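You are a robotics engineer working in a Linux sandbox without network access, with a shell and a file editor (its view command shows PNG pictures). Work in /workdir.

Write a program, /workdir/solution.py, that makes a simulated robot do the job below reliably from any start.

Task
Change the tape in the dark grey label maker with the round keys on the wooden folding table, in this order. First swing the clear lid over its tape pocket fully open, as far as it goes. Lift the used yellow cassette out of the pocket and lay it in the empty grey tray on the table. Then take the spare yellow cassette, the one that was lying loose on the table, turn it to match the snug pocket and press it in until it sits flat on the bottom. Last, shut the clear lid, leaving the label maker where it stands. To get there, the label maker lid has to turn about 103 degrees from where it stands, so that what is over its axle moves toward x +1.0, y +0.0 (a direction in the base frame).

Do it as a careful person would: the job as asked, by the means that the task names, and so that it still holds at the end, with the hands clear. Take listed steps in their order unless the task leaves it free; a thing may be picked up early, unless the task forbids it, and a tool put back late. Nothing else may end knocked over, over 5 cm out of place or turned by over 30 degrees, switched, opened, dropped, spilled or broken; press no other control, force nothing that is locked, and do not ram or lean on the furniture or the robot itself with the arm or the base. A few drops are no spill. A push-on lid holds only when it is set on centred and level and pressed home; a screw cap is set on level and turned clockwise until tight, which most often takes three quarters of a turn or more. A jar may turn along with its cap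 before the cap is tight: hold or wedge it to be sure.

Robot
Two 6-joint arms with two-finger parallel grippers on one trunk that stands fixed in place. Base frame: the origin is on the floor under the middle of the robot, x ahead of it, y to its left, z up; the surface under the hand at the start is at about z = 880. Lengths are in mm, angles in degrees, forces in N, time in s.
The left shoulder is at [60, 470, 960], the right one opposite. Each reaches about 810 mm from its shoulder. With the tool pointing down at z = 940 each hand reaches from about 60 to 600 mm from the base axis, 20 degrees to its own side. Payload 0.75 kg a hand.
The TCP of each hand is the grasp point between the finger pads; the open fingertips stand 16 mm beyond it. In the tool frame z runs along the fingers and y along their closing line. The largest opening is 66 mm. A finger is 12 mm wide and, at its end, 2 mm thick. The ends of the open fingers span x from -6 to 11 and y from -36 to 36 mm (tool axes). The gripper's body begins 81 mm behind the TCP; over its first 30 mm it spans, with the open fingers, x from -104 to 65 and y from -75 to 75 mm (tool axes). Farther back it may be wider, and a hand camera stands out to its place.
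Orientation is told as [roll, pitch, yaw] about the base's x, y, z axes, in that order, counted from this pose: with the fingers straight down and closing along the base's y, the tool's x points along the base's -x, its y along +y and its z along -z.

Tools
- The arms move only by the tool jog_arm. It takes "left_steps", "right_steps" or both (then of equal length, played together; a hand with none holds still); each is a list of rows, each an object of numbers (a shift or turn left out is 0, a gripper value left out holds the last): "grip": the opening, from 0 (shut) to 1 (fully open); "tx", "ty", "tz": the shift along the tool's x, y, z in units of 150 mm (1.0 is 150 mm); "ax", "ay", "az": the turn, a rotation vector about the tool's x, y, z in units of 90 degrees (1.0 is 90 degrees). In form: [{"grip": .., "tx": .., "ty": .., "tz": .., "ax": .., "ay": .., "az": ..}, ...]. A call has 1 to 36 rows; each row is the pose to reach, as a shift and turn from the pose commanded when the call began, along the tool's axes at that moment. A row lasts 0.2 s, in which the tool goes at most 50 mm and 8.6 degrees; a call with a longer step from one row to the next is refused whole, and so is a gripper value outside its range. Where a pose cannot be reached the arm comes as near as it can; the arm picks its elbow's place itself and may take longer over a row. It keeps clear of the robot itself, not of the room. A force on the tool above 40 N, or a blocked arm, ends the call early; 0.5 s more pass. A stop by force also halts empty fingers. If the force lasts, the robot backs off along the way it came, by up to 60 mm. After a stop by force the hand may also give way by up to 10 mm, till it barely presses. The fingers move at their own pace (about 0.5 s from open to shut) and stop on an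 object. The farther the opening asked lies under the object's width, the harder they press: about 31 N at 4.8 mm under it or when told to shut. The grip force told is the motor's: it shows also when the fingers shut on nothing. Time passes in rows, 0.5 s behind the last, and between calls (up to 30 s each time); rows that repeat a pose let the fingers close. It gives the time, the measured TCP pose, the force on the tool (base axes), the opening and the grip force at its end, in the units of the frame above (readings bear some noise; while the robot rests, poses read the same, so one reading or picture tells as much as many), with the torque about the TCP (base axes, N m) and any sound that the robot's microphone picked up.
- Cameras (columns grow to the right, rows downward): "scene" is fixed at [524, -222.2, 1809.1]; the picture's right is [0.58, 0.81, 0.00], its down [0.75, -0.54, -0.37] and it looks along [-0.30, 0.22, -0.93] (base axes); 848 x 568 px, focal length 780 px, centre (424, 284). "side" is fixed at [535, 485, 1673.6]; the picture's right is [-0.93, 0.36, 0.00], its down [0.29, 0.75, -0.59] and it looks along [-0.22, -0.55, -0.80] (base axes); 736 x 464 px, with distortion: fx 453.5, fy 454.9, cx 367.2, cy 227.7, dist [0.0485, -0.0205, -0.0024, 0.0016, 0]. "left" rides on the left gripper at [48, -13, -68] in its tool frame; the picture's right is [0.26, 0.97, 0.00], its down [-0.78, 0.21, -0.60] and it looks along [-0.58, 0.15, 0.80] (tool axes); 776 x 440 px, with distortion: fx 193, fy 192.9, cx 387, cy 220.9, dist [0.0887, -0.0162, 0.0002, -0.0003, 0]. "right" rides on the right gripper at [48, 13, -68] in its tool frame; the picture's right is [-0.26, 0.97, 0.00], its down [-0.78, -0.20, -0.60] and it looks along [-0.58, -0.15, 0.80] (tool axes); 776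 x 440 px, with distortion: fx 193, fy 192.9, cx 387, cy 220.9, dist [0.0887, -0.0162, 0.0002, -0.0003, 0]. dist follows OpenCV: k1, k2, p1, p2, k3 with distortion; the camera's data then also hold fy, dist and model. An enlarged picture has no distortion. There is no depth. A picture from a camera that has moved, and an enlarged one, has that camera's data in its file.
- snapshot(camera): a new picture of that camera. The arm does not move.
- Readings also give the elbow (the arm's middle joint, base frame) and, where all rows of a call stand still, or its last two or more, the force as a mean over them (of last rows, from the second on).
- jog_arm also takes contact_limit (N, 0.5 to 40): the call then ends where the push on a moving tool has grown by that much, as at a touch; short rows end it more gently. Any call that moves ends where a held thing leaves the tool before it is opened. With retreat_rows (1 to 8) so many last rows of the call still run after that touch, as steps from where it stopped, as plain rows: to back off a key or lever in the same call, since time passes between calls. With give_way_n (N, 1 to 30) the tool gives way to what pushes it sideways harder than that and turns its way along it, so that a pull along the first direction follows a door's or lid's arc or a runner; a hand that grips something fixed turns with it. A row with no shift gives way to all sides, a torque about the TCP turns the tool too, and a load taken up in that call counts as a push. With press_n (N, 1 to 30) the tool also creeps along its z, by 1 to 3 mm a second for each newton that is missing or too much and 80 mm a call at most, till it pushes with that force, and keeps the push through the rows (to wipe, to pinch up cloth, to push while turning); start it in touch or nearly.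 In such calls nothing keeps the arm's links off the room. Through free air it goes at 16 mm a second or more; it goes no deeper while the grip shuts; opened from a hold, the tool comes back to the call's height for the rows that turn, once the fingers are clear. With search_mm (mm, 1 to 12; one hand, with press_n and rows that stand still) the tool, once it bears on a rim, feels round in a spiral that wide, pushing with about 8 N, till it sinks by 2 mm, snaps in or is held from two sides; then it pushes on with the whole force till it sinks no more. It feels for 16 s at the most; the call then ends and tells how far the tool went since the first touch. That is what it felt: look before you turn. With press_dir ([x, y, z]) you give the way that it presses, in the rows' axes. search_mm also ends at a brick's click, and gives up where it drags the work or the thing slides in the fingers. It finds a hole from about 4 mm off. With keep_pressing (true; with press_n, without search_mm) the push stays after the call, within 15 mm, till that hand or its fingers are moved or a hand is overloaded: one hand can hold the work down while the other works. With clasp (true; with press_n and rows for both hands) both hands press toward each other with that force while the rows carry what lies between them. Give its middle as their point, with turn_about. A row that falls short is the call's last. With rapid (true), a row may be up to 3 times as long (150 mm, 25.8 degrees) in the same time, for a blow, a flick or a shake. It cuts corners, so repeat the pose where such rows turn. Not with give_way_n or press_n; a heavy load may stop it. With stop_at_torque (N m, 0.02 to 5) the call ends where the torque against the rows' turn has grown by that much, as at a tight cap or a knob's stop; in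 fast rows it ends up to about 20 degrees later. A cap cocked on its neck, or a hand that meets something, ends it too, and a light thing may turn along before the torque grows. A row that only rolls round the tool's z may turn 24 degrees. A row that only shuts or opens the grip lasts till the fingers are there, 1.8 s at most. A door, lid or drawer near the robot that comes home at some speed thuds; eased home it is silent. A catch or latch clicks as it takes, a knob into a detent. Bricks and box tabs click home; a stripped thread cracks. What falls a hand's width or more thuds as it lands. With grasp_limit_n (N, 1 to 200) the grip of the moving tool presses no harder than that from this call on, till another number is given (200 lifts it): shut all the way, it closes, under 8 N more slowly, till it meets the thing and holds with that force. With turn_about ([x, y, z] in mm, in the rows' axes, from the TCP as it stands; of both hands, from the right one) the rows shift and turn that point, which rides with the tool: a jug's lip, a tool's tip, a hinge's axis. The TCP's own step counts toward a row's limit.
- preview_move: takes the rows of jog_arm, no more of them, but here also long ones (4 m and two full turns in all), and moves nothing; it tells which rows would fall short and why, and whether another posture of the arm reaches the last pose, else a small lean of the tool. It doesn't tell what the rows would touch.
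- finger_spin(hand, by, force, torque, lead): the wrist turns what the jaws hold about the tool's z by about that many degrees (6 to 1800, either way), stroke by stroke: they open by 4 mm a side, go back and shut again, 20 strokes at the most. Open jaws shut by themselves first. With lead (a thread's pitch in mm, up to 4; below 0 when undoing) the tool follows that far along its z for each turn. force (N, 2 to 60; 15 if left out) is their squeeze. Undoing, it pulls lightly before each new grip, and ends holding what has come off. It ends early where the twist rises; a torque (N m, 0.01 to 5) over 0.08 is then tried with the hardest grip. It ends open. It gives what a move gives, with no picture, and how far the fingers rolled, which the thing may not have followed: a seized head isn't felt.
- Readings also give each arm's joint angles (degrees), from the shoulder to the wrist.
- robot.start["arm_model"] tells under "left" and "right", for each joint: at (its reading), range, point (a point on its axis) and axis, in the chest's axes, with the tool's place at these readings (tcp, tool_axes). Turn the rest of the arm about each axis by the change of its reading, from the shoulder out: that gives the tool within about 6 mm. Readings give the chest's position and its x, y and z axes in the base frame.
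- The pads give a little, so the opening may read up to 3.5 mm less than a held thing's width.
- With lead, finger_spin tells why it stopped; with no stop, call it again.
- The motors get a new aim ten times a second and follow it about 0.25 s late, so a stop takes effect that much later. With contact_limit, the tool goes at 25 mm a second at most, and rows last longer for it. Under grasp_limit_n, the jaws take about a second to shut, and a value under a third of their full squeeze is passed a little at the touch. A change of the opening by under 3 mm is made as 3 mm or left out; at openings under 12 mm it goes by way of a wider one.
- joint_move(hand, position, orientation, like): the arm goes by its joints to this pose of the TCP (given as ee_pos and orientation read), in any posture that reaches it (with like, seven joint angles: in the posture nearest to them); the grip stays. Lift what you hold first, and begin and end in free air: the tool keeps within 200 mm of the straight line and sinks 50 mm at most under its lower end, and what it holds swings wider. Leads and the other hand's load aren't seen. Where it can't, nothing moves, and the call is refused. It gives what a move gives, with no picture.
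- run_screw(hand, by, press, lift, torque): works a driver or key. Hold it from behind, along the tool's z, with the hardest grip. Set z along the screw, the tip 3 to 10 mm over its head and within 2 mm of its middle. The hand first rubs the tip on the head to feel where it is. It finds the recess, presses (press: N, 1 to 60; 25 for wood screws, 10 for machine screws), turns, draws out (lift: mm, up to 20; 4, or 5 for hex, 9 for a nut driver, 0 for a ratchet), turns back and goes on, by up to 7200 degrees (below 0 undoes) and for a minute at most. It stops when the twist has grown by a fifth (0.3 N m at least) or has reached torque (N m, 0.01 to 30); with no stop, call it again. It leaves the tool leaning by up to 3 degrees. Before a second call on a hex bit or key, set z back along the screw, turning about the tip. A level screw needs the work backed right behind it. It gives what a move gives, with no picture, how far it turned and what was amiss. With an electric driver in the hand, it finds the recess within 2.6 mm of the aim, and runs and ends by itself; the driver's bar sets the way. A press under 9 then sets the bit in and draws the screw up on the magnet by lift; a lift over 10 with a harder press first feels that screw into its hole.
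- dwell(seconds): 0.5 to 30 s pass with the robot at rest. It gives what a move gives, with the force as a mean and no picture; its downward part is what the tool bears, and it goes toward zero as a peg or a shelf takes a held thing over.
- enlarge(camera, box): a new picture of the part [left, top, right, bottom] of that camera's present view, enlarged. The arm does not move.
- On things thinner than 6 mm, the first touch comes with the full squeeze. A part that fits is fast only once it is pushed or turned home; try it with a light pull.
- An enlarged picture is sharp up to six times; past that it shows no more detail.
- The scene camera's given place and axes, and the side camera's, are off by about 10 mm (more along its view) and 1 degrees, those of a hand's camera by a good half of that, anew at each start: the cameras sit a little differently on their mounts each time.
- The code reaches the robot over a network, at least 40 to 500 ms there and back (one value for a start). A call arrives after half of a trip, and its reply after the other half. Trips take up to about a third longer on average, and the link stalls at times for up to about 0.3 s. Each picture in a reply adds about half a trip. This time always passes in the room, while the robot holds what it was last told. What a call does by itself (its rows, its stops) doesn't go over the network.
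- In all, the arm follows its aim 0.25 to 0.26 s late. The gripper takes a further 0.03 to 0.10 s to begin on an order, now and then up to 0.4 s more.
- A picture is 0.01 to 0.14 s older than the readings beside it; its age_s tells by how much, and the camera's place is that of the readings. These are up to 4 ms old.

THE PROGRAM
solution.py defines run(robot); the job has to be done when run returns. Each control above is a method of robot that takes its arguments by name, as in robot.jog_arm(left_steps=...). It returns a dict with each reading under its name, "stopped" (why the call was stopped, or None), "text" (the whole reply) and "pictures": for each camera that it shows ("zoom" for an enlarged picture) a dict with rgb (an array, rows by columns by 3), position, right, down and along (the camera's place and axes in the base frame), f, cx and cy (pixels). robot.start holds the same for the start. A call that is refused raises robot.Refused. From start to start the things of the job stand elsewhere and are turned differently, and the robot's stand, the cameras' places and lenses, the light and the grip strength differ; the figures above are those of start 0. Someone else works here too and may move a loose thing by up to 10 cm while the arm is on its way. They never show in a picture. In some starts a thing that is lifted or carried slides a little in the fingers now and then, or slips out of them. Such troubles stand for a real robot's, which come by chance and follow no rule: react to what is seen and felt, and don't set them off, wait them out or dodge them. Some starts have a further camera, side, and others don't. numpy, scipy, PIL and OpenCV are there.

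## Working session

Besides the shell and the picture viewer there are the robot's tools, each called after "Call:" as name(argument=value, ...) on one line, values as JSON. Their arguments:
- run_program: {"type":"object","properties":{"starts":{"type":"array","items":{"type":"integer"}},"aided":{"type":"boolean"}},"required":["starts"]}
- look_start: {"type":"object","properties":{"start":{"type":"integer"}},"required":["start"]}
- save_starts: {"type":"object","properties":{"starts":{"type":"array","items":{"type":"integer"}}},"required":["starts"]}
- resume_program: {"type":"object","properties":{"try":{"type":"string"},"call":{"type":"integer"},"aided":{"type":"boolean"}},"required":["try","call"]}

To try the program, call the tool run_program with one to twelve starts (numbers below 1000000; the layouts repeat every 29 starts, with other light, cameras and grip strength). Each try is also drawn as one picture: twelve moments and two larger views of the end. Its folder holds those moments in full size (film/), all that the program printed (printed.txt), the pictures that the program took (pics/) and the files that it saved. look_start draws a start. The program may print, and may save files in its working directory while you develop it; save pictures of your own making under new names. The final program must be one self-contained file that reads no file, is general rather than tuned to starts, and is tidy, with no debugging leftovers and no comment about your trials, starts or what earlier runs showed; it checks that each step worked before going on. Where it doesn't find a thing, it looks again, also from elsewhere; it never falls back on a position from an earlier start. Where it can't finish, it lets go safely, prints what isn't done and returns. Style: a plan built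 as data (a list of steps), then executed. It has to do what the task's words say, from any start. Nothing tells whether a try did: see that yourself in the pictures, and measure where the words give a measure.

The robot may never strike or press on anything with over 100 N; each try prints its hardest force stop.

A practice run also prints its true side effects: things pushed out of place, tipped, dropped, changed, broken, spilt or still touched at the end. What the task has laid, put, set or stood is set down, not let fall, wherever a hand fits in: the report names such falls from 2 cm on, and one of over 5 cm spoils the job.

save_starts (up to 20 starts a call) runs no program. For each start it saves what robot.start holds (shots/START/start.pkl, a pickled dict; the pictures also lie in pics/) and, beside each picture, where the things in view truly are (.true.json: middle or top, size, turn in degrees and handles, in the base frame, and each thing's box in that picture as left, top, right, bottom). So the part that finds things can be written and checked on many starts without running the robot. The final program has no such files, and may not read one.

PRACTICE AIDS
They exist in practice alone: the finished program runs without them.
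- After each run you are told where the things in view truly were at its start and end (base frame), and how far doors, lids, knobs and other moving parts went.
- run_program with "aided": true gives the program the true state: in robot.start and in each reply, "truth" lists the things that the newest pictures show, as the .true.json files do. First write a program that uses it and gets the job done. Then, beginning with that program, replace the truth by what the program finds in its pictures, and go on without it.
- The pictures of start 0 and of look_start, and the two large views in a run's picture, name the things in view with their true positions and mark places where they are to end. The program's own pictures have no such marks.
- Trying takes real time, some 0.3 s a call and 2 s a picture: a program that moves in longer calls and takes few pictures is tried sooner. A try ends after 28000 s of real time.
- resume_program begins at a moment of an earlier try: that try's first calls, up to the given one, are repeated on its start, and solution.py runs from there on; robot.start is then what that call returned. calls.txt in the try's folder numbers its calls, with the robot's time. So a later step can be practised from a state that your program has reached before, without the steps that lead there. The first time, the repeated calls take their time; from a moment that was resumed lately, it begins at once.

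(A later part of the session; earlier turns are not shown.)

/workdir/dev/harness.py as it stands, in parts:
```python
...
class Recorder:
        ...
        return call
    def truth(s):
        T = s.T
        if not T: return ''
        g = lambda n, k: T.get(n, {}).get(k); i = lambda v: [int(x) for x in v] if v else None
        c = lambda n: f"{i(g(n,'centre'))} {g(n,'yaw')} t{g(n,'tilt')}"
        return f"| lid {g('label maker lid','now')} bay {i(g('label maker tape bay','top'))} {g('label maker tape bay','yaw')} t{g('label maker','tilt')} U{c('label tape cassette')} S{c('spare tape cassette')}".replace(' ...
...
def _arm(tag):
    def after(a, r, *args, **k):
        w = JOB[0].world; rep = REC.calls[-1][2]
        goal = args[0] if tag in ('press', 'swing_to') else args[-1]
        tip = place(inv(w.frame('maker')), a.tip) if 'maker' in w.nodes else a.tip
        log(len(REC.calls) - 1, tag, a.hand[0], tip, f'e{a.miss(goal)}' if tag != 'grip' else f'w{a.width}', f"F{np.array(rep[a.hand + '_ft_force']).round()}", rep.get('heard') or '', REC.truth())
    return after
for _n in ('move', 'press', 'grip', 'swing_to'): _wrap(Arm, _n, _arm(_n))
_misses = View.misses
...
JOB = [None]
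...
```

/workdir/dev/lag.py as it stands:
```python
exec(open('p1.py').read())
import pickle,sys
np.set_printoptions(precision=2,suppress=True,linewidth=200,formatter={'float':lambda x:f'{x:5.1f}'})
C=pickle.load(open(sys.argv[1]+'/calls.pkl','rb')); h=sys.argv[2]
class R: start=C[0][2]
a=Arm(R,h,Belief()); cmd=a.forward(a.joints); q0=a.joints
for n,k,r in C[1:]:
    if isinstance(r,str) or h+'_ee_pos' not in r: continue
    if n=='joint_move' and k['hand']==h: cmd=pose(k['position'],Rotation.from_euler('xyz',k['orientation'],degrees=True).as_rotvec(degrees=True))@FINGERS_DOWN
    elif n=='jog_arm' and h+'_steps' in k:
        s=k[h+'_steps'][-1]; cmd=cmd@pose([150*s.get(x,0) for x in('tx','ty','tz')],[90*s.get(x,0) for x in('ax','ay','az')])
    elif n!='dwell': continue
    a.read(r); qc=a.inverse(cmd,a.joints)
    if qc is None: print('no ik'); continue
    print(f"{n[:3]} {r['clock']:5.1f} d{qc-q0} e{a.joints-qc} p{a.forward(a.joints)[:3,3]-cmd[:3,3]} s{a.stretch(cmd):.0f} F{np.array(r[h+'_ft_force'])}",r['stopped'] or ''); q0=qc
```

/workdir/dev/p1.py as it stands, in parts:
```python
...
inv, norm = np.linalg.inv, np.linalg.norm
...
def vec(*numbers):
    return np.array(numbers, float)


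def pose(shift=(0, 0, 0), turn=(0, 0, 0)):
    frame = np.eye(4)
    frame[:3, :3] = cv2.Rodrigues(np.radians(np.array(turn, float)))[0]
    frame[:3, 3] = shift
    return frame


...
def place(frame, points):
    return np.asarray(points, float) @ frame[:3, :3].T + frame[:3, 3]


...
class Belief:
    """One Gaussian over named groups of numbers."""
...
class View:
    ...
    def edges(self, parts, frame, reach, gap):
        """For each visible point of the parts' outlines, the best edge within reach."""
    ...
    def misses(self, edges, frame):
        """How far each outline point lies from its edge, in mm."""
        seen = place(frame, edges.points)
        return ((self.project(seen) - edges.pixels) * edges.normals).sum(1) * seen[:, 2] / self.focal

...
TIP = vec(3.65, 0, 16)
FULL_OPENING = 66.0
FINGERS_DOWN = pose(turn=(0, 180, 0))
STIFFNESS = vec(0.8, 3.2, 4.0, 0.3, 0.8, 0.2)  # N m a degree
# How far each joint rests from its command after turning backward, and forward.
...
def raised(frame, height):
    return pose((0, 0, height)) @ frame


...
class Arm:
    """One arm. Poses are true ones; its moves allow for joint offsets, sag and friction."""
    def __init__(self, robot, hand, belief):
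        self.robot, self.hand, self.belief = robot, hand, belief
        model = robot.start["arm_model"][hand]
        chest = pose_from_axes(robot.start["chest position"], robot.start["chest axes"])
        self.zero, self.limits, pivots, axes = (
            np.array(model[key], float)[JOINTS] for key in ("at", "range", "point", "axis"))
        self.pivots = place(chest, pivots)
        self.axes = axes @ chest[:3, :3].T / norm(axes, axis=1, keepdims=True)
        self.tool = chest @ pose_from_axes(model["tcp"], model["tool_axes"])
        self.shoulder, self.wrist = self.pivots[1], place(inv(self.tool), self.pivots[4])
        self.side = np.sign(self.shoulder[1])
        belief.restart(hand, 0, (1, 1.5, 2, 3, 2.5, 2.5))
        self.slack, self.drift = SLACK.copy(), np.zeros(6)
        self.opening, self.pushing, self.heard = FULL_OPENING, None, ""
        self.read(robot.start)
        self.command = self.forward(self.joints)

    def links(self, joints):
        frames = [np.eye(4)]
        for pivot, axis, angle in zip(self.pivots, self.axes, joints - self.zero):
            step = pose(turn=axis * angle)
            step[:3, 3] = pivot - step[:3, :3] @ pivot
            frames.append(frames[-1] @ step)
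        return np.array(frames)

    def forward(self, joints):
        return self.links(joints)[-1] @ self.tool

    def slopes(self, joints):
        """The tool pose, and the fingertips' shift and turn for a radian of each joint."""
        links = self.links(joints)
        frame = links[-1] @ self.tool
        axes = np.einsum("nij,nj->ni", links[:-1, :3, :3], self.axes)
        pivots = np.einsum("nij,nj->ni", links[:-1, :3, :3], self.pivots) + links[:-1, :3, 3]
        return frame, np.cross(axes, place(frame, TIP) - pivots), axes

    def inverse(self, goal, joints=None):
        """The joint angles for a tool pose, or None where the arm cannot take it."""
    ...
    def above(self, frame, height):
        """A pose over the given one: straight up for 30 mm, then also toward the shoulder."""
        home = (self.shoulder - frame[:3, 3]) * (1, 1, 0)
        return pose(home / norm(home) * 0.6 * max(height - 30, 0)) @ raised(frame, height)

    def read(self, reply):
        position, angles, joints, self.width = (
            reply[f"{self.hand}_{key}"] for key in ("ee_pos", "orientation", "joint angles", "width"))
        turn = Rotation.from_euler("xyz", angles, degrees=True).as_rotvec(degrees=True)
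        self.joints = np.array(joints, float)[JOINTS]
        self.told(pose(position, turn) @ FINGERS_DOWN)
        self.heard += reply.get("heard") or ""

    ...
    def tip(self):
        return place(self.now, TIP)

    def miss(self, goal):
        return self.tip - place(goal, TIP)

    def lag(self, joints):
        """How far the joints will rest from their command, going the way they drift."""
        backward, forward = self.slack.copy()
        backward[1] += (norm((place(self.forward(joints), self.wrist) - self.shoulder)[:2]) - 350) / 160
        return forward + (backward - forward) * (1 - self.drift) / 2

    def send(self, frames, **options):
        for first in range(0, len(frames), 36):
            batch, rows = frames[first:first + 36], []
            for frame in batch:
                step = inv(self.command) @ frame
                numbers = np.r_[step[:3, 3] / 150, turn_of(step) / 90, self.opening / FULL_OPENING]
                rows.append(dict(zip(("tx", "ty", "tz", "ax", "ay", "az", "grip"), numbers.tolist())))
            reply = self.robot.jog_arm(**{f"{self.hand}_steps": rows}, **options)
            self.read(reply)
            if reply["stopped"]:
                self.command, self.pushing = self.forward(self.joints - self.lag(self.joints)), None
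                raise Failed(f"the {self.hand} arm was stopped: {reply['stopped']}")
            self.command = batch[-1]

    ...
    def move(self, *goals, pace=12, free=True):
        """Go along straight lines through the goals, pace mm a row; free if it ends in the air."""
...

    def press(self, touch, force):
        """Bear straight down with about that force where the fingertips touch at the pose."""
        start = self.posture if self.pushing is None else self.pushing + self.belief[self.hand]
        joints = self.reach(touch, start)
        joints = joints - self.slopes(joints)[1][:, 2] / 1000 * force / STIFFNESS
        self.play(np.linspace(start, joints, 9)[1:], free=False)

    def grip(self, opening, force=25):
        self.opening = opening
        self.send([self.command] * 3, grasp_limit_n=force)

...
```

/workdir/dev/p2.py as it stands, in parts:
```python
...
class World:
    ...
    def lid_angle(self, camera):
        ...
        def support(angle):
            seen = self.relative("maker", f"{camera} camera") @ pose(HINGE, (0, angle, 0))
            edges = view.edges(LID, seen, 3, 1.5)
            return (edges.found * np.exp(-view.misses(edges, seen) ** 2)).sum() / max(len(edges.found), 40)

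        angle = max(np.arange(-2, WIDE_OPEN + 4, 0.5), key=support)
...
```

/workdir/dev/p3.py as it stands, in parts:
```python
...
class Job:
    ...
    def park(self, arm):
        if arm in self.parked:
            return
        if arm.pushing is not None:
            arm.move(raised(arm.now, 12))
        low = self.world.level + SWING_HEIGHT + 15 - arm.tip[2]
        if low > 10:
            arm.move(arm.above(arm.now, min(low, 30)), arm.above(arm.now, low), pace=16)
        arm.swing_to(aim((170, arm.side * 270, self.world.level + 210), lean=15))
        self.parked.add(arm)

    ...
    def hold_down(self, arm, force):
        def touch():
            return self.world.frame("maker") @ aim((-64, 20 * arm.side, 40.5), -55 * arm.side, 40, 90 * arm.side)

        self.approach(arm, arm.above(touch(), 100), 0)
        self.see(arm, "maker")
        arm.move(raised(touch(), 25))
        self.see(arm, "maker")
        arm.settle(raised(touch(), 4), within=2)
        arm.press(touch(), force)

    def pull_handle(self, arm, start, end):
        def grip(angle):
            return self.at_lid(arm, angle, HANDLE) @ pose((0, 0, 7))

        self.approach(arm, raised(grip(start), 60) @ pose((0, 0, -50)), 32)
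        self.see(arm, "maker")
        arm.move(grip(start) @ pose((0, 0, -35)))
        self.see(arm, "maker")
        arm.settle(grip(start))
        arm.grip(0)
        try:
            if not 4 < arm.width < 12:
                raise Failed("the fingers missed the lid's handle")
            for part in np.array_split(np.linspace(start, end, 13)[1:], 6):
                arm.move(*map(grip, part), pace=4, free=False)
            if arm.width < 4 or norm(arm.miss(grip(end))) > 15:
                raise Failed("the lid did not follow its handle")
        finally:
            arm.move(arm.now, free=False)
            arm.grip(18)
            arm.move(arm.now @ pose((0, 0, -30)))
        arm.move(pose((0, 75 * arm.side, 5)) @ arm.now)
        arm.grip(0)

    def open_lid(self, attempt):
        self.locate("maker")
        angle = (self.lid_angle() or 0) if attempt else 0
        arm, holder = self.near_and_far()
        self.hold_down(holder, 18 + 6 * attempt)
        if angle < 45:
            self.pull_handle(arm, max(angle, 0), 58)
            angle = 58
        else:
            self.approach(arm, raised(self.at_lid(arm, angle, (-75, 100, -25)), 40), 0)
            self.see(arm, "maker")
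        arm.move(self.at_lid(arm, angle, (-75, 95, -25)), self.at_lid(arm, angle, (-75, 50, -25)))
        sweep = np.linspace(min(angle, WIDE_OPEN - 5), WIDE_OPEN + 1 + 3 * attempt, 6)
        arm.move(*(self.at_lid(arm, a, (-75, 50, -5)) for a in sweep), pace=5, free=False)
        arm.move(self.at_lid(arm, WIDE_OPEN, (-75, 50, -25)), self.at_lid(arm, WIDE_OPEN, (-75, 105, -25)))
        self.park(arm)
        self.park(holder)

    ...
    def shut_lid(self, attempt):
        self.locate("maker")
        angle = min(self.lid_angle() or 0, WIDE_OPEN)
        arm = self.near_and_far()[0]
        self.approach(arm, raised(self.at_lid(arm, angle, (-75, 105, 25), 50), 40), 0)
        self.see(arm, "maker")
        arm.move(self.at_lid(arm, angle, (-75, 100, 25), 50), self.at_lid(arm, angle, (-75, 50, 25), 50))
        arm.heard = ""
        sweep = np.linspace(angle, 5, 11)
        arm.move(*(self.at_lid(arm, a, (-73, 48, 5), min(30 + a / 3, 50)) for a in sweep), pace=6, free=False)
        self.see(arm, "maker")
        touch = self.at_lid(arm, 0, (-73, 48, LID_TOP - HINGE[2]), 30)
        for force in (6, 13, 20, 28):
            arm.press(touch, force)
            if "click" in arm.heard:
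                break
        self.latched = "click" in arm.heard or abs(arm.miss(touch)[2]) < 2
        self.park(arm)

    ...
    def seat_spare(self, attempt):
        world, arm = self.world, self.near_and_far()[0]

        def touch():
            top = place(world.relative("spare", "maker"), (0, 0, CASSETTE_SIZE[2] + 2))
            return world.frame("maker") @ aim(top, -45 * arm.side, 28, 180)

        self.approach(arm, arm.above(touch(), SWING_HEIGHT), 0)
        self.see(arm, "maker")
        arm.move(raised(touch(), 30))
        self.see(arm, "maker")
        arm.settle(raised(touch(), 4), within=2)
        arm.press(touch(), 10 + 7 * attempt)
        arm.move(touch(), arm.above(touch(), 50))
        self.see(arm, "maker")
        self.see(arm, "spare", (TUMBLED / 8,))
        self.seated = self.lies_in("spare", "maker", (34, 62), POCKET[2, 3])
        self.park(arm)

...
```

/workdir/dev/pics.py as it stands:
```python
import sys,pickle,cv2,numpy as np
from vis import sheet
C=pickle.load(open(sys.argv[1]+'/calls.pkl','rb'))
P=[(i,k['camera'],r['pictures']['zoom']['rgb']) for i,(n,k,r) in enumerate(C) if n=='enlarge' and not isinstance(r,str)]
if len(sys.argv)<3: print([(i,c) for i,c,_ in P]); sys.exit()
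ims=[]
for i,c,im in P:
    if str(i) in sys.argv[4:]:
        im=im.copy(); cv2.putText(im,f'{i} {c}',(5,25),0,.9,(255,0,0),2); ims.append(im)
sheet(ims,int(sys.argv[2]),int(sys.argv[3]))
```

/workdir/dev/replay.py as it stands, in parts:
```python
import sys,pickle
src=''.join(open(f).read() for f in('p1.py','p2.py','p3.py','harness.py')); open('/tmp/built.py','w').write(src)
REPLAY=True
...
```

```bash
cd /workdir/dev; cat > kp.py <<'E'
exec(open('p1.py').read())
import pickle,sys
np.set_printoptions(precision=2,suppress=True,linewidth=200)
rows=[]
for f in sys.argv[1:]:
  C=pickle.load(open(f+'/calls.pkl','rb'))
  for h in('left','right'):
    class R: start=C[0][2]
    a=Arm(R,h,Belief()); cmd=a.forward(a.joints); ok=False
    for n,k,r in C[1:]:
        if isinstance(r,str) or h+'_ee_pos' not in r: continue
        if n=='joint_move' and k['hand']==h: cmd=pose(k['position'],Rotation.from_euler('xyz',k['orientation'],degrees=True).as_rotvec(degrees=True))@FINGERS_DOWN; ok=True
        elif n=='jog_arm' and h+'_steps' in k:
            s=k[h+'_steps'][-1]; cmd=cmd@pose([150*s.get(x,0) for x in('tx','ty','tz')],[90*s.get(x,0) for x in('ax','ay','az')])
            if 'press_n' in k: ok=False
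        else: continue
        if r['stopped']: ok=False
        a.read(r); qc=a.inverse(cmd,a.joints)
        if qc is None or not ok: continue
        if n=='jog_arm' and 'grasp_limit_n' in k: continue
        fr,sh,ax=a.slopes(a.joints)
        F=np.array(r[h+'_ft_force']); M=np.array(r[h+'_moment'])
        shT=sh+np.cross(ax,fr[:3,3]-place(fr,TIP))
        tau=shT@F/1000+ax@M
        L=a.links(a.joints)
        el=place(L[3],a.pivots[2]); wr=place(fr,a.wrist); tc=fr[:3,3]
        piv=np.einsum("nij,nj->ni", L[:-1, :3, :3], a.pivots) + L[:-1, :3, 3]
        g=lambda p: np.cross(ax,p-piv)[:,2]/1000
        rows.append((a.joints-qc,tau,g(el),g(wr),g(tc)))
E_,T,G1,G2,G3=[np.array(x) for x in zip(*rows)]
for j in range(6):
    cols=[E_[:,j],np.ones(len(T))]
    if j==1: cols+=[G1[:,j]]
    if j in(1,2): cols+=[G2[:,j]]
    if j in(1,2,3,4): cols+=[G3[:,j]]
    A=np.array(cols).T; c,*_=np.linalg.lstsq(A,T[:,j],rcond=None)
    print(j,len(T),c,'rms',np.std(A@c-T[:,j]).round(2),'tau range',np.percentile(T[:,j],[5,95]),'e range',np.percentile(E_[:,j],[5,95]))
E
python kp.py ../runs/008_start0 ../runs/009_start0 ../runs/010_start1; python kp.py ../runs/010_start1;  grep -n "press" -A1 ../runs/009_start0/printed.txt | cut -c1-250 | head -30
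```

```text
0 146 [1.67 0.39] rms 1.44 tau range [-2.19  2.54] e range [-0.27  0.21]
1 146 [  0.44   5.58 -20.04  14.88   4.44] rms 2.21 tau range [-2.95  4.48] e range [-0.06  2.84]
2 146 [ 7.94  7.36 21.7   9.99] rms 1.76 tau range [-6.74  6.57] e range [-0.43  1.13]
3 146 [-0.99 -0.1  -5.25] rms 0.51 tau range [-1.05  0.74] e range [-0.47  0.47]
4 146 [ -3.42  -0.87 -22.11] rms 2.91 tau range [-5.3   4.59] e range [-0.32  0.49]
5 146 [0. 0.] rms 0.05 tau range [-0.07  0.07] e range [-0.45  0.25]
0 18 [0.21 0.08] rms 0.31 tau range [-0.41  0.44] e range [-0.29  0.19]
1 18 [   2.44  -96.45  294.38 -336.06   13.13] rms 0.98 tau range [-3.69  1.66] e range [0.06 1.68]
2 18 [   4.19  -68.31 -177.79  -41.78] rms 1.37 tau range [-3.69  5.17] e range [-0.27  1.2 ]
3 18 [0.05 0.08 8.56] rms 0.09 tau range [-0.49  0.12] e range [-0.48  0.36]
4 18 [  1.36  -2.31 -30.78] rms 1.33 tau range [-2.55  3.32] e range [-0.39  0.56]
5 18 [ 0.06 -0.02] rms 0.08 tau range [-0.11  0.08] e range [-0.22  0.7 ]
4:pressed [-59.1 -14.4  41.6] F [0.0, -0.2, 22.3] 0.0 lid -0.0 bay [463.0, 104.0, 896.0] -90.0 tilt 0 
5-clock: 29.1
--
42:press [-30.8  47.8  47.8] F [1.3, 1.6, 17.9] 0.0 lid -0.0 bay [466.0, 102.0, 896.0] -92.0 tilt 0 {'heard': 'click'}
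43-clock: 115.8
--
50:press [-27.3  44.9  47.6] F [-1.6, 5.6, 29.9] 0.0 lid -0.0 bay [468.0, 98.0, 896.0] -93.0 tilt 0 
51-lid -0.0 bay [466.0, 101.0, 896.0] -92.0 tilt 0
```

```bash
cd /workdir/dev; python pics.py ../runs/010_start1 2 700 32 24; cat ../runs/009_start0/printed.txt | cut -c1-200 | head -70
```

```text
True ('maker', 'right', 714, 0.86, 1.7)
True ('maker', 'right', 538, 0.74, 0.5)
err [-0.  -1.3 -1. ] 1.6282385418880947
pressed [-59.1 -14.4  41.6] F [0.0, -0.2, 22.3] 0.0 lid -0.0 bay [463.0, 104.0, 896.0] -90.0 tilt 0 
clock: 29.1
left_ee_pos: [169.8, 267.4, 1102.1]
left_orientation: [1.3, -14.4, -0.4]
left_ft_force: [0.1, 1.9, -1.6]
left_mean force: [0.08, 1.46, -0.6]
left_moment: [-0.04, -0.01, -0.02]
left_width: 
True ('maker', 'left', 758, 0.74, 1.0)
True ('maker', 'left', 744, 0.64, 0.2)
err [-0.1  0.4  2. ] 0.6121517696378298
gripped [-27.6  -5.5  61.1] F [-9.6, 3.3, 0.8] 7.0 lid -0.0 bay [463.0, 106.0, 896.0] -90.0 tilt 0 
5 e[-2.5  0.9 -4.8] [-27.8  -4.   61.3] F [-4.7, -0.2, -13.2] 7.0 lid 0.1 bay [463.0, 107.0, 896.0] -89.0 tilt 0 
10 e[-3.2  1.5 -4.3] [-26.   -3.4  67.6] F [-1.8, 0.7, -11.0] 7.0 lid 5.2 bay [463.0, 108.0, 896.0] -89.0 tilt 0 
15 e[-3.5  1.6 -4.4] [-23.2  -3.4  73.1] F [-6.8, 5.0, -9.0] 7.0 lid 9.8 bay [463.0, 108.0, 896.0] -89.0 tilt 0 
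20 e[-2.7  1.3 -1.6] [-18.9  -3.6  81.3] F [-13.8, 8.6, -4.5] 7.0 lid 16.7 bay [463.0, 108.0, 896.0] -89.0 tilt 0 
30 e[-2.6  1.  -1.3] [-10.5  -3.9  91.1] F [-22.7, 14.2, -1.1] 7.0 lid 27.1 bay [464.0, 108.0, 896.0] -90.0 tilt 0 
40 e[-1.4  1.  -0.3] [  0.6  -3.9 100.2] F [-20.6, 12.0, -0.7] 7.4 lid 38.5 bay [464.0, 108.0, 896.0] -90.0 tilt 0 
50 e[-2.   1.2 -0.4] [ 11.1  -3.8 106.2] F [-20.4, 11.1, -1.2] 7.4 lid 48.3 bay [464.0, 108.0, 896.0] -90.0 tilt 0 
60 e[-2.   1.2 -0.7] [ 23.   -3.8 110. ] F [-20.3, 11.2, -0.6] 7.4 lid 58.3 bay [464.0, 108.0, 896.0] -90.0 tilt 0 
out [ 19.2  16.3 126.6] F [20.6, -10.9, 0.0] 18.3 lid 57.8 bay [464.0, 108.0, 896.0] -90.0 tilt 0 
under [-17.1  49.1  96.3] F [-14.1, 7.1, -2.0] 0.0 lid 57.7 bay [464.0, 108.0, 896.0] -90.0 tilt 0 
peg 80 [ 24.5  50.2 117.5] F [-18.0, 5.6, -4.3] 0.0 lid 84.3 bay [464.0, 108.0, 896.0] -90.0 tilt 0 
peg 95 [ 43.8  50.4 117.6] F [-18.3, 5.8, -4.6] 0.0 lid 98.2 bay [464.0, 108.0, 896.0] -90.0 tilt 0 
peg 105 [ 54.4  49.2 116.6] F [-24.9, 8.6, -3.8] 0.0 lid 105.0 bay [464.0, 107.0, 896.0] -90.0 tilt 0 
peg 110 [ 58.4  46.  116.7] F [-27.5, 7.2, -3.2] 0.0 lid 105.0 bay [467.0, 106.0, 896.0] -92.0 tilt 0 
clear [ 36.9  99.3 123.1] F [19.2, -6.0, -0.2] 0.0 lid 105.0 bay [467.0, 106.0, 896.0] -92.0 tilt 0 
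unheld [-67.6 -22.6  65.6] F [-2.6, -5.4, -7.9] 0.0 lid 105.0 bay [465.0, 103.0, 896.0] -92.0 tilt 0 
True ('maker', 'scene', 1016, 0.81, 2.2)
True ('maker', 'left', 1022, 0.63, 0.9)
behind [ 86.5  49.9 108.6] F [-20.4, 7.7, -2.3] 0.0 lid 105.0 bay [465.0, 103.0, 896.0] -92.0 tilt 0 
close 100 [ 60.2  51.1 117.9] F [23.4, -7.0, 0.9] 0.0 lid 95.0 bay [465.0, 103.0, 896.0] -92.0 tilt 0 
close 80 [ 34.7  51.6 119.5] F [22.5, -5.8, 0.8] 0.0 lid 77.9 bay [465.0, 103.0, 896.0] -92.0 tilt 0 
close 60 [  9.6  50.8 112.4] F [19.8, -7.0, 0.2] 0.0 lid 59.8 bay [465.0, 103.0, 896.0] -92.0 tilt 0 
close 40 [-11.5  51.   96.6] F [18.2, -7.2, -1.1] 0.0 lid 40.8 bay [465.0, 103.0, 896.0] -92.0 tilt 0 
close 20 [-27.3  50.8  74.9] F [16.0, -6.5, -1.0] 0.0 lid 20.7 bay [465.0, 103.0, 896.0] -92.0 tilt 0 
close 10 [-30.4  49.7  63.9] F [3.3, -1.0, 6.5] 0.0 lid 12.2 bay [465.0, 103.0, 896.0] -92.0 tilt 0 
close 3 [-32.5  50.1  54.3] F [4.1, -0.4, 7.1] 0.0 lid 4.8 bay [465.0, 103.0, 896.0] -92.0 tilt 0 
press [-30.8  47.8  47.8] F [1.3, 1.6, 17.9] 0.0 lid -0.0 bay [466.0, 102.0, 896.0] -92.0 tilt 0 {'heard': 'click'}
clock: 115.8
left_ee_pos: [435.8, 167.8, 943.1]
left_orientation: [-10.2, 38.4, 88.9]
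left_ft_force: [1.3, 1.6, 17.9]
left_mean force: [2.04, 1.29, 14.17]
left_moment: [0.0, 0.3, -0.33]
left_width: 0.
press [-27.3  44.9  47.6] F [-1.6, 5.6, 29.9] 0.0 lid -0.0 bay [468.0, 98.0, 896.0] -93.0 tilt 0 
lid -0.0 bay [466.0, 101.0, 896.0] -92.0 tilt 0
```

View /tmp/a.png

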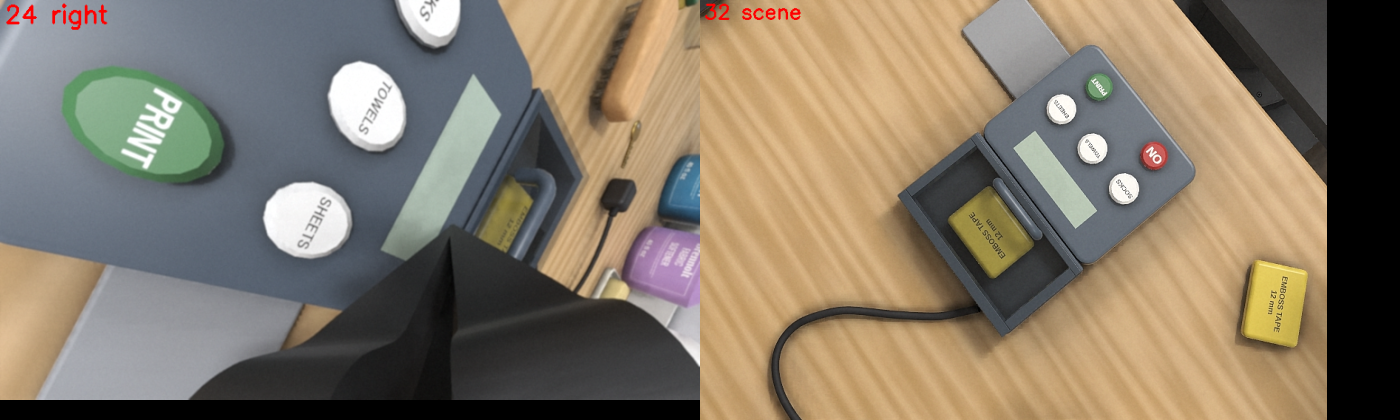

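```bash
cd /workdir/dev; python - <<'E'
import pickle
C=pickle.load(open('../runs/009_start0/calls.pkl','rb'))
for i,(n,k,r) in enumerate(C):
    if 'press_n' in k:
        h='left' if 'left_steps' in k else 'right'
        print(i,{a:(b if not a.endswith('steps') else len(b)) for a,b in k.items()},'t',r['clock']-C[i-1][2]['clock']); print([l for l in r['text'].split('\n') if not l.startswith(('left','right','chest'))])
        for j in (i-1,i,i+1,i+2): print('  ',j,C[j][0],C[j][2].get(h+'_ee_pos'),C[j][2].get(h+'_ft_force'))
E
python lag.py ../runs/009_start0 left | tail -7; python lag.py ../runs/009_start0 right | tail -8
```

```text
18 {'right_steps': 10, 'press_n': 20, 'press_dir': [0.09055893994957538, -0.6166439941901154, 0.7820161525342496], 'keep_pressing': True} t 2.900000000000002
['clock: 29.1']
   17 jog_arm [392.3, 70.0, 929.5] [2.2, 3.5, 5.7]
   18 jog_arm [395.0, 77.1, 925.6] [0.0, -0.2, 22.3]
   19 jog_arm [395.2, 77.6, 925.5] [0.0, 0.0, 22.8]
   20 joint_move [395.7, 78.2, 925.4] [-0.1, -1.3, 23.9]
jog 109.2 d[  4.7  -0.8   0.5 -14.4  -2.7  13.4] e[ -0.2   2.3  -0.0  -0.0   0.3  -0.3] p[  0.9   0.8 -18.7] s427 F[ 16.0  -6.5  -1.0] 
jog 111.0 d[  0.3   2.3   2.2   1.4  -2.1  -2.1] e[ -0.1   0.3  -0.5  -0.2   0.4   0.2] p[  1.2   0.2  -0.6] s419 F[  3.3  -1.0   6.5] 
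jog 112.4 d[  0.1   0.5   1.2   1.1  -1.4  -1.4] e[ -0.2   0.3  -0.3  -0.0   0.5  -0.1] p[  0.9   0.6  -1.1] s414 F[  4.1  -0.4   7.1] 
jog 115.8 d[  0.0   0.0  -0.0  -0.0  -0.0   0.0] e[ -0.2   0.9   1.0   2.8  -1.9  -3.5] p[  2.6  -1.2  -8.0] s414 F[  1.3   1.6  17.9] 
jog 118.7 d[ -0.0  -0.0   0.0   0.0  -0.0  -0.0] e[ -0.1   0.9   1.9   5.7  -4.2  -6.4] p[  5.8  -3.7  -8.6] s414 F[ -1.6   5.6  29.9] 
jog 120.7 d[  0.3  -4.2  -7.3  -7.2   9.5   9.9] e[ -0.2   4.4   5.5   3.2  -5.7  -5.2] p[ -2.3   3.4 -60.9] s441 F[ -1.4   0.7 -10.1] 
joi 123.3 d[ 45.8 -35.4  11.1 -47.1  40.9 -31.4] e[ -0.4   1.2  -0.1   0.6  -0.4   0.1] p[  1.0  -4.5  -4.7] s399 F[  4.1 -11.0   6.7] 
jog  18.7 d[ -0.0   0.0  -0.0   0.0   0.0  -0.0] e[ -0.0   0.9   0.2   0.2   0.1  -0.0] p[ -0.2   1.4  -4.4] s398 F[  0.7   5.3   4.1] 
joi  21.0 d[-14.4  61.1 -51.7  11.1 -45.0  23.0] e[  0.1   0.4   0.7  -0.2   0.6  -0.1] p[ -2.4  -2.6 -10.8] s557 F[-11.4 -17.5  -3.1] 
jog  23.9 d[  0.6   1.3  10.9  -4.4 -10.2  -1.7] e[ -0.2   0.3   0.2   0.1   0.1   0.1] p[  1.0  -1.8  -4.6] s532 F[  2.1   3.1   5.1] 
jog  26.2 d[  0.1   1.2   1.5  -0.6  -2.7   1.1] e[ -0.3   0.1   0.3   0.3   0.2  -0.5] p[  1.1  -2.7  -4.0] s529 F[  2.2   3.5   5.7] 
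jog  29.1 d[ -0.0  -0.0   0.0  -0.0  -0.0   0.0] e[ -0.1   0.4   2.3  -1.2  -5.8   1.2] p[  3.8   4.4  -7.9] s529 F[  0.0  -0.2  22.3] 
dwe  83.2 d[ -0.0  -0.0   0.0  -0.0  -0.0   0.0] e[ -0.3   0.5   3.1  -2.0  -8.8   2.3] p[  7.1   7.6  -8.4] s529 F[ -0.7  -1.9  25.0] 
jog  85.5 d[  0.3  -1.4 -17.5   1.9  20.9  -2.6] e[ -0.2   2.2  10.6  -1.0 -10.1   1.8] p[  0.8  -3.9 -81.0] s567 F[ -2.6  -5.4  -7.9] 
joi  87.8 d[ 14.0 -62.2  57.5 -11.5  38.6 -22.4] e[ -0.1   1.1  -0.1   0.2  -0.5   0.2] p[  0.9   4.3  -3.8] s395 F[  3.9   9.5   5.1] Traceback (most recent call last):
  File "<stdin>", line 6, in <module>
KeyError: 'clock'
```

```bash
cd /workdir/dev; python - <<'E'
import re
s=open('p1.py').read()
s=s.replace("STIFFNESS = vec(0.8, 3.2, 4.0, 0.3, 0.8, 0.2)  # N m a degree","STIFFNESS = vec(43, 265, 227, 78, 37, 10)  # N m a radian")
s=s.replace('''self.opening, self.pushing, self.heard = FULL_OPENING, None, ""''','''self.opening, self.pushing, self.bearing, self.heard = FULL_OPENING, None, None, ""''')
s=s.replace('''                self.command, self.pushing = self.forward(self.joints - self.lag(self.joints)), None
''','''                self.command, self.pushing, self.bearing = self.forward(self.joints), None, None
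''')
a=s.index('    def press(self, touch, force):'); b=s.index('    def grip(self')
s=s[:a]+'''    def press(self, force):
        """Bear down with the fingertips, at a slant so that the joints' give does not drag them."""
        shifts = self.slopes(self.posture)[1]
        way = -(shifts[:, 2] / STIFFNESS) @ shifts * (0.6, 0.6, 1)
        self.bearing = way / norm(way)
        self.send([self.command] * 12, press_n=force, press_dir=(self.bearing @ self.command[:3, :3]).tolist())

    def lift_off(self):
        """End a press, which has taken the command down by an unknown way."""
        if self.bearing is None:
            return
        level = self.tip[2]
        for _ in range(7):
            before = self.joints
            self.send([pose(-self.bearing * way) @ self.command for way in (7, 14, 20, 20)])
            if self.tip[2] > level + 8:
                break
        self.drift = np.clip((self.joints - before) / 0.08, -1, 1)
        self.command, self.pushing, self.bearing = self.forward(self.joints - self.lag(self.joints)), None, None

'''+s[b:]
open('p1.py','w').write(s)

s=open('p2.py').read()
s=s.replace('''            return (edges.found * np.exp(-view.misses(edges, seen) ** 2)).sum() / max(len(edges.found), 40)
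''','''            hits = edges.found * np.exp(-view.misses(edges, seen) ** 2)
            return (hits.sum() - norm(hits @ edges.normals)) / max(len(hits), 40)
''')
open('p2.py','w').write(s)

s=open('p3.py').read()
s=s.replace('''        if arm.pushing is not None:
            arm.move(raised(arm.now, 12))
''','''        arm.lift_off()
        if arm.pushing is not None:
            arm.move(raised(arm.now, 12))
''')
s=s.replace("arm.press(touch(), force)","arm.press(force)")
s=s.replace('''        arm.press(touch(), 10 + 7 * attempt)
        arm.move(touch(), arm.above(touch(), 50))
''','''        arm.press(8 + 7 * attempt)
        arm.lift_off()
        arm.move(arm.above(touch(), 50))
''')
s=s.replace('''        for force in (6, 13, 20, 28):
            arm.press(touch, force)
''','''        for force in (8, 15, 21, 27):
            arm.press(force)
''')
s=s.replace('''            for part in np.array_split(np.linspace(start, end, 13)[1:], 6):
                arm.move(*map(grip, part), pace=4, free=False)
''','''            level = arm.tip[2]
            for pull in range(9, 64, 9):
                arm.move(raised(grip(start), pull), pace=4, free=False)
                if arm.tip[2] > level + 5:
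                    break
            sweep = np.arange(end, start, -4)[::-1]
            sweep = sweep[np.argmin([norm(arm.miss(grip(angle))) for angle in sweep]):]
            for part in np.array_split(sweep, 4):
                arm.move(*map(grip, part), pace=4, free=False)
''')
s=s.replace("self.hold_down(holder, 18 + 6 * attempt)","self.hold_down(holder, 18 + 4 * attempt)")
open('p3.py','w').write(s)

s=open('harness.py').read()
s=s.replace('''        goal = args[0] if tag in ('press', 'swing_to') else args[-1]
''','''        goal = args[-1] if tag in ('move', 'swing_to') else None
''').replace('''f'e{a.miss(goal)}' if tag != 'grip' else f'w{a.width}', ''','''f'e{a.miss(goal)}' if goal is not None else '', f'w{a.width}', ''').replace("('move', 'press', 'grip', 'swing_to')","('move', 'press', 'grip', 'swing_to', 'lift_off')")
s=s.replace('''rep.get('heard') or '', REC.truth())''','''*[f"other{np.array(rep[o.hand + '_ft_force']).round()}" for o in w.arms.values() if o is not a and o.bearing is not None], rep.get('heard') or '', REC.fresh())''')
s=s.replace('''    def truth(s):''','''    def fresh(s):
        t = s.truth(); old = getattr(s, '_old', '') if '_old' in s.__dict__ else ''; s._old = t
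        return '' if t == old else t
    def truth(s):''')
s=s.replace('''        w = JOB[0].world; rep = REC.calls[-1][2]
''','''        w = JOB[0].world; rep = REC.calls[-1][2]
        if a.hand + '_ft_force' not in rep: return
''')
open('harness.py','w').write(s)
E
cat > build.sh <<'E'
cat p1.py p2.py p3.py harness.py > ../solution.py
E
sh build.sh; python -c "import ast;ast.parse(open('../solution.py').read())"
```

```text
(no output)
```

Call:
run_program(starts=[1], aided=true)

```text
start 1: the program ran to its end; ended at 180 s after 125 calls; force stops 0; side effects: none; picture: runs/011_start1/film.png
truly, at the start (base frame, mm): label maker lid middle [458.0, 50.0, 925.0], turned to -0.0 degrees (shut 0.0, open 105.0); label tape cassette middle [460.0, 50.0, 905.0], turned -90.0 degrees; odds and ends tray middle [319.0, -237.0, 895.0], turned 149.0 degrees; spare tape cassette middle [317.0, 235.0, 889.0], turned 39.0 degrees; label maker tape bay top [460.0, 50.0, 896.0], turned -90.0 degrees; label maker power key middle [322.0, 85.0, 923.0], slid to -0.0 (shut 0.0, open 4.0); label maker socks key middle [357.0, 90.0, 923.0], slid to -0.0 (shut 0.0, open 4.0); label maker print key middle [322.0, 15.0, 923.0], slid to -0.0 (shut 0.0, open 4.0); label maker towels key middle [357.0, 50.0, 923.0], slid to -0.0 (shut 0.0, open 4.0); label maker sheets key middle [357.0, 10.0, 923.0], slid to -0.0 (shut 0.0, open 4.0); label maker middle [400.0, 10.0, 900.0], turned -90.0 degrees; stain brush middle [520.0, 240.0, 897.0], turned -80.0 degrees; sponge middle [520.0, 370.0, 896.0]; label maker cord middle [610.0, 62.0, 890.0]; kitchen scale tare button middle [514.0, -385.0, 899.0], slid to -0.0 (shut 0.0, open 2.0)
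truly, at the end (base frame, mm): label maker lid middle [513.0, 45.0, 968.0], turned to 105.0 degrees (shut 0.0, open 105.0); label tape cassette middle [309.0, -245.0, 893.0], turned -121.0 degrees; odds and ends tray middle [318.0, -238.0, 895.0], turned 149.0 degrees; spare tape cassette middle [317.0, 235.0, 889.0], turned 39.0 degrees; label maker tape bay top [460.0, 46.0, 896.0], turned -91.0 degrees; label maker power key middle [322.0, 84.0, 923.0], slid to -0.0 (shut 0.0, open 4.0); label maker socks key middle [357.0, 89.0, 923.0], slid to -0.0 (shut 0.0, open 4.0); yellow dishcloth middle [343.0, -452.0, 881.0], its own corners [[249.0, -358.0, 881.0], [236.0, -526.0, 881.0], [432.0, -542.0, 883.0], [446.0, -375.0, 881.0]], 100% lying open; label maker towels key middle [357.0, 49.0, 923.0], slid to -0.0 (shut 0.0, open 4.0); label maker print key middle [321.0, 14.0, 923.0], slid to -0.0 (shut 0.0, open 4.0); label maker sheets key middle [356.0, 9.0, 923.0], slid to -0.0 (shut 0.0, open 4.0); label maker middle [399.0, 8.0, 900.0], turned -91.0 degrees; stain brush middle [520.0, 240.0, 897.0], turned -80.0 degrees; kitchen scale tare button middle [514.0, -385.0, 899.0], slid to -0.0 (shut 0.0, open 2.0); sponge middle [520.0, 370.0, 896.0]
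truly, parts that move: label maker lid turns from 0 (shut) to 105 (open) degrees: -0 at the start, -0 to 105 on the way, 105 at the end; label maker power key slides from 0 (shut) to 4 (open) mm: -0 at the start, -0 to -0 on the way, -0 at the end; label maker socks key slides from 0 (shut) to 4 (open) mm: -0 at the start, -0 to -0 on the way, -0 at the end; label maker print key slides from 0 (shut) to 4 (open) mm: -0 at the start, -0 to -0 on the way, -0 at the end; label maker towels key slides from 0 (shut) to 4 (open) mm: -0 at the start, -0 to -0 on the way, -0 at the end; label maker sheets key slides from 0 (shut) to 4 (open) mm: -0 at the start, -0 to -0 on the way, -0 at the end; kitchen scale tare button slides from 0 (shut) to 2 (open) mm: -0 at the start, -0 to -0 on the way, -0 at the end; sock drawer slides from 0 (shut) to 336 (open) mm: -0 at the start, -0 to -0 on the way, -0 at the end
lay the used cassette in the tray: the right hand does not see the tray where it was
lay the used cassette in the tray: no hand can take the cassette there
lay the used cassette in the tray: no hand can take the cassette there
lay the used cassette in the tray: no hand can take the cassette there
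lay the used cassette in the tray: no hand can take the cassette there
Not done: lay the used cassette in the tray; put the spare cassette in the pocket; press the spare cassette flat; shut the lid
```

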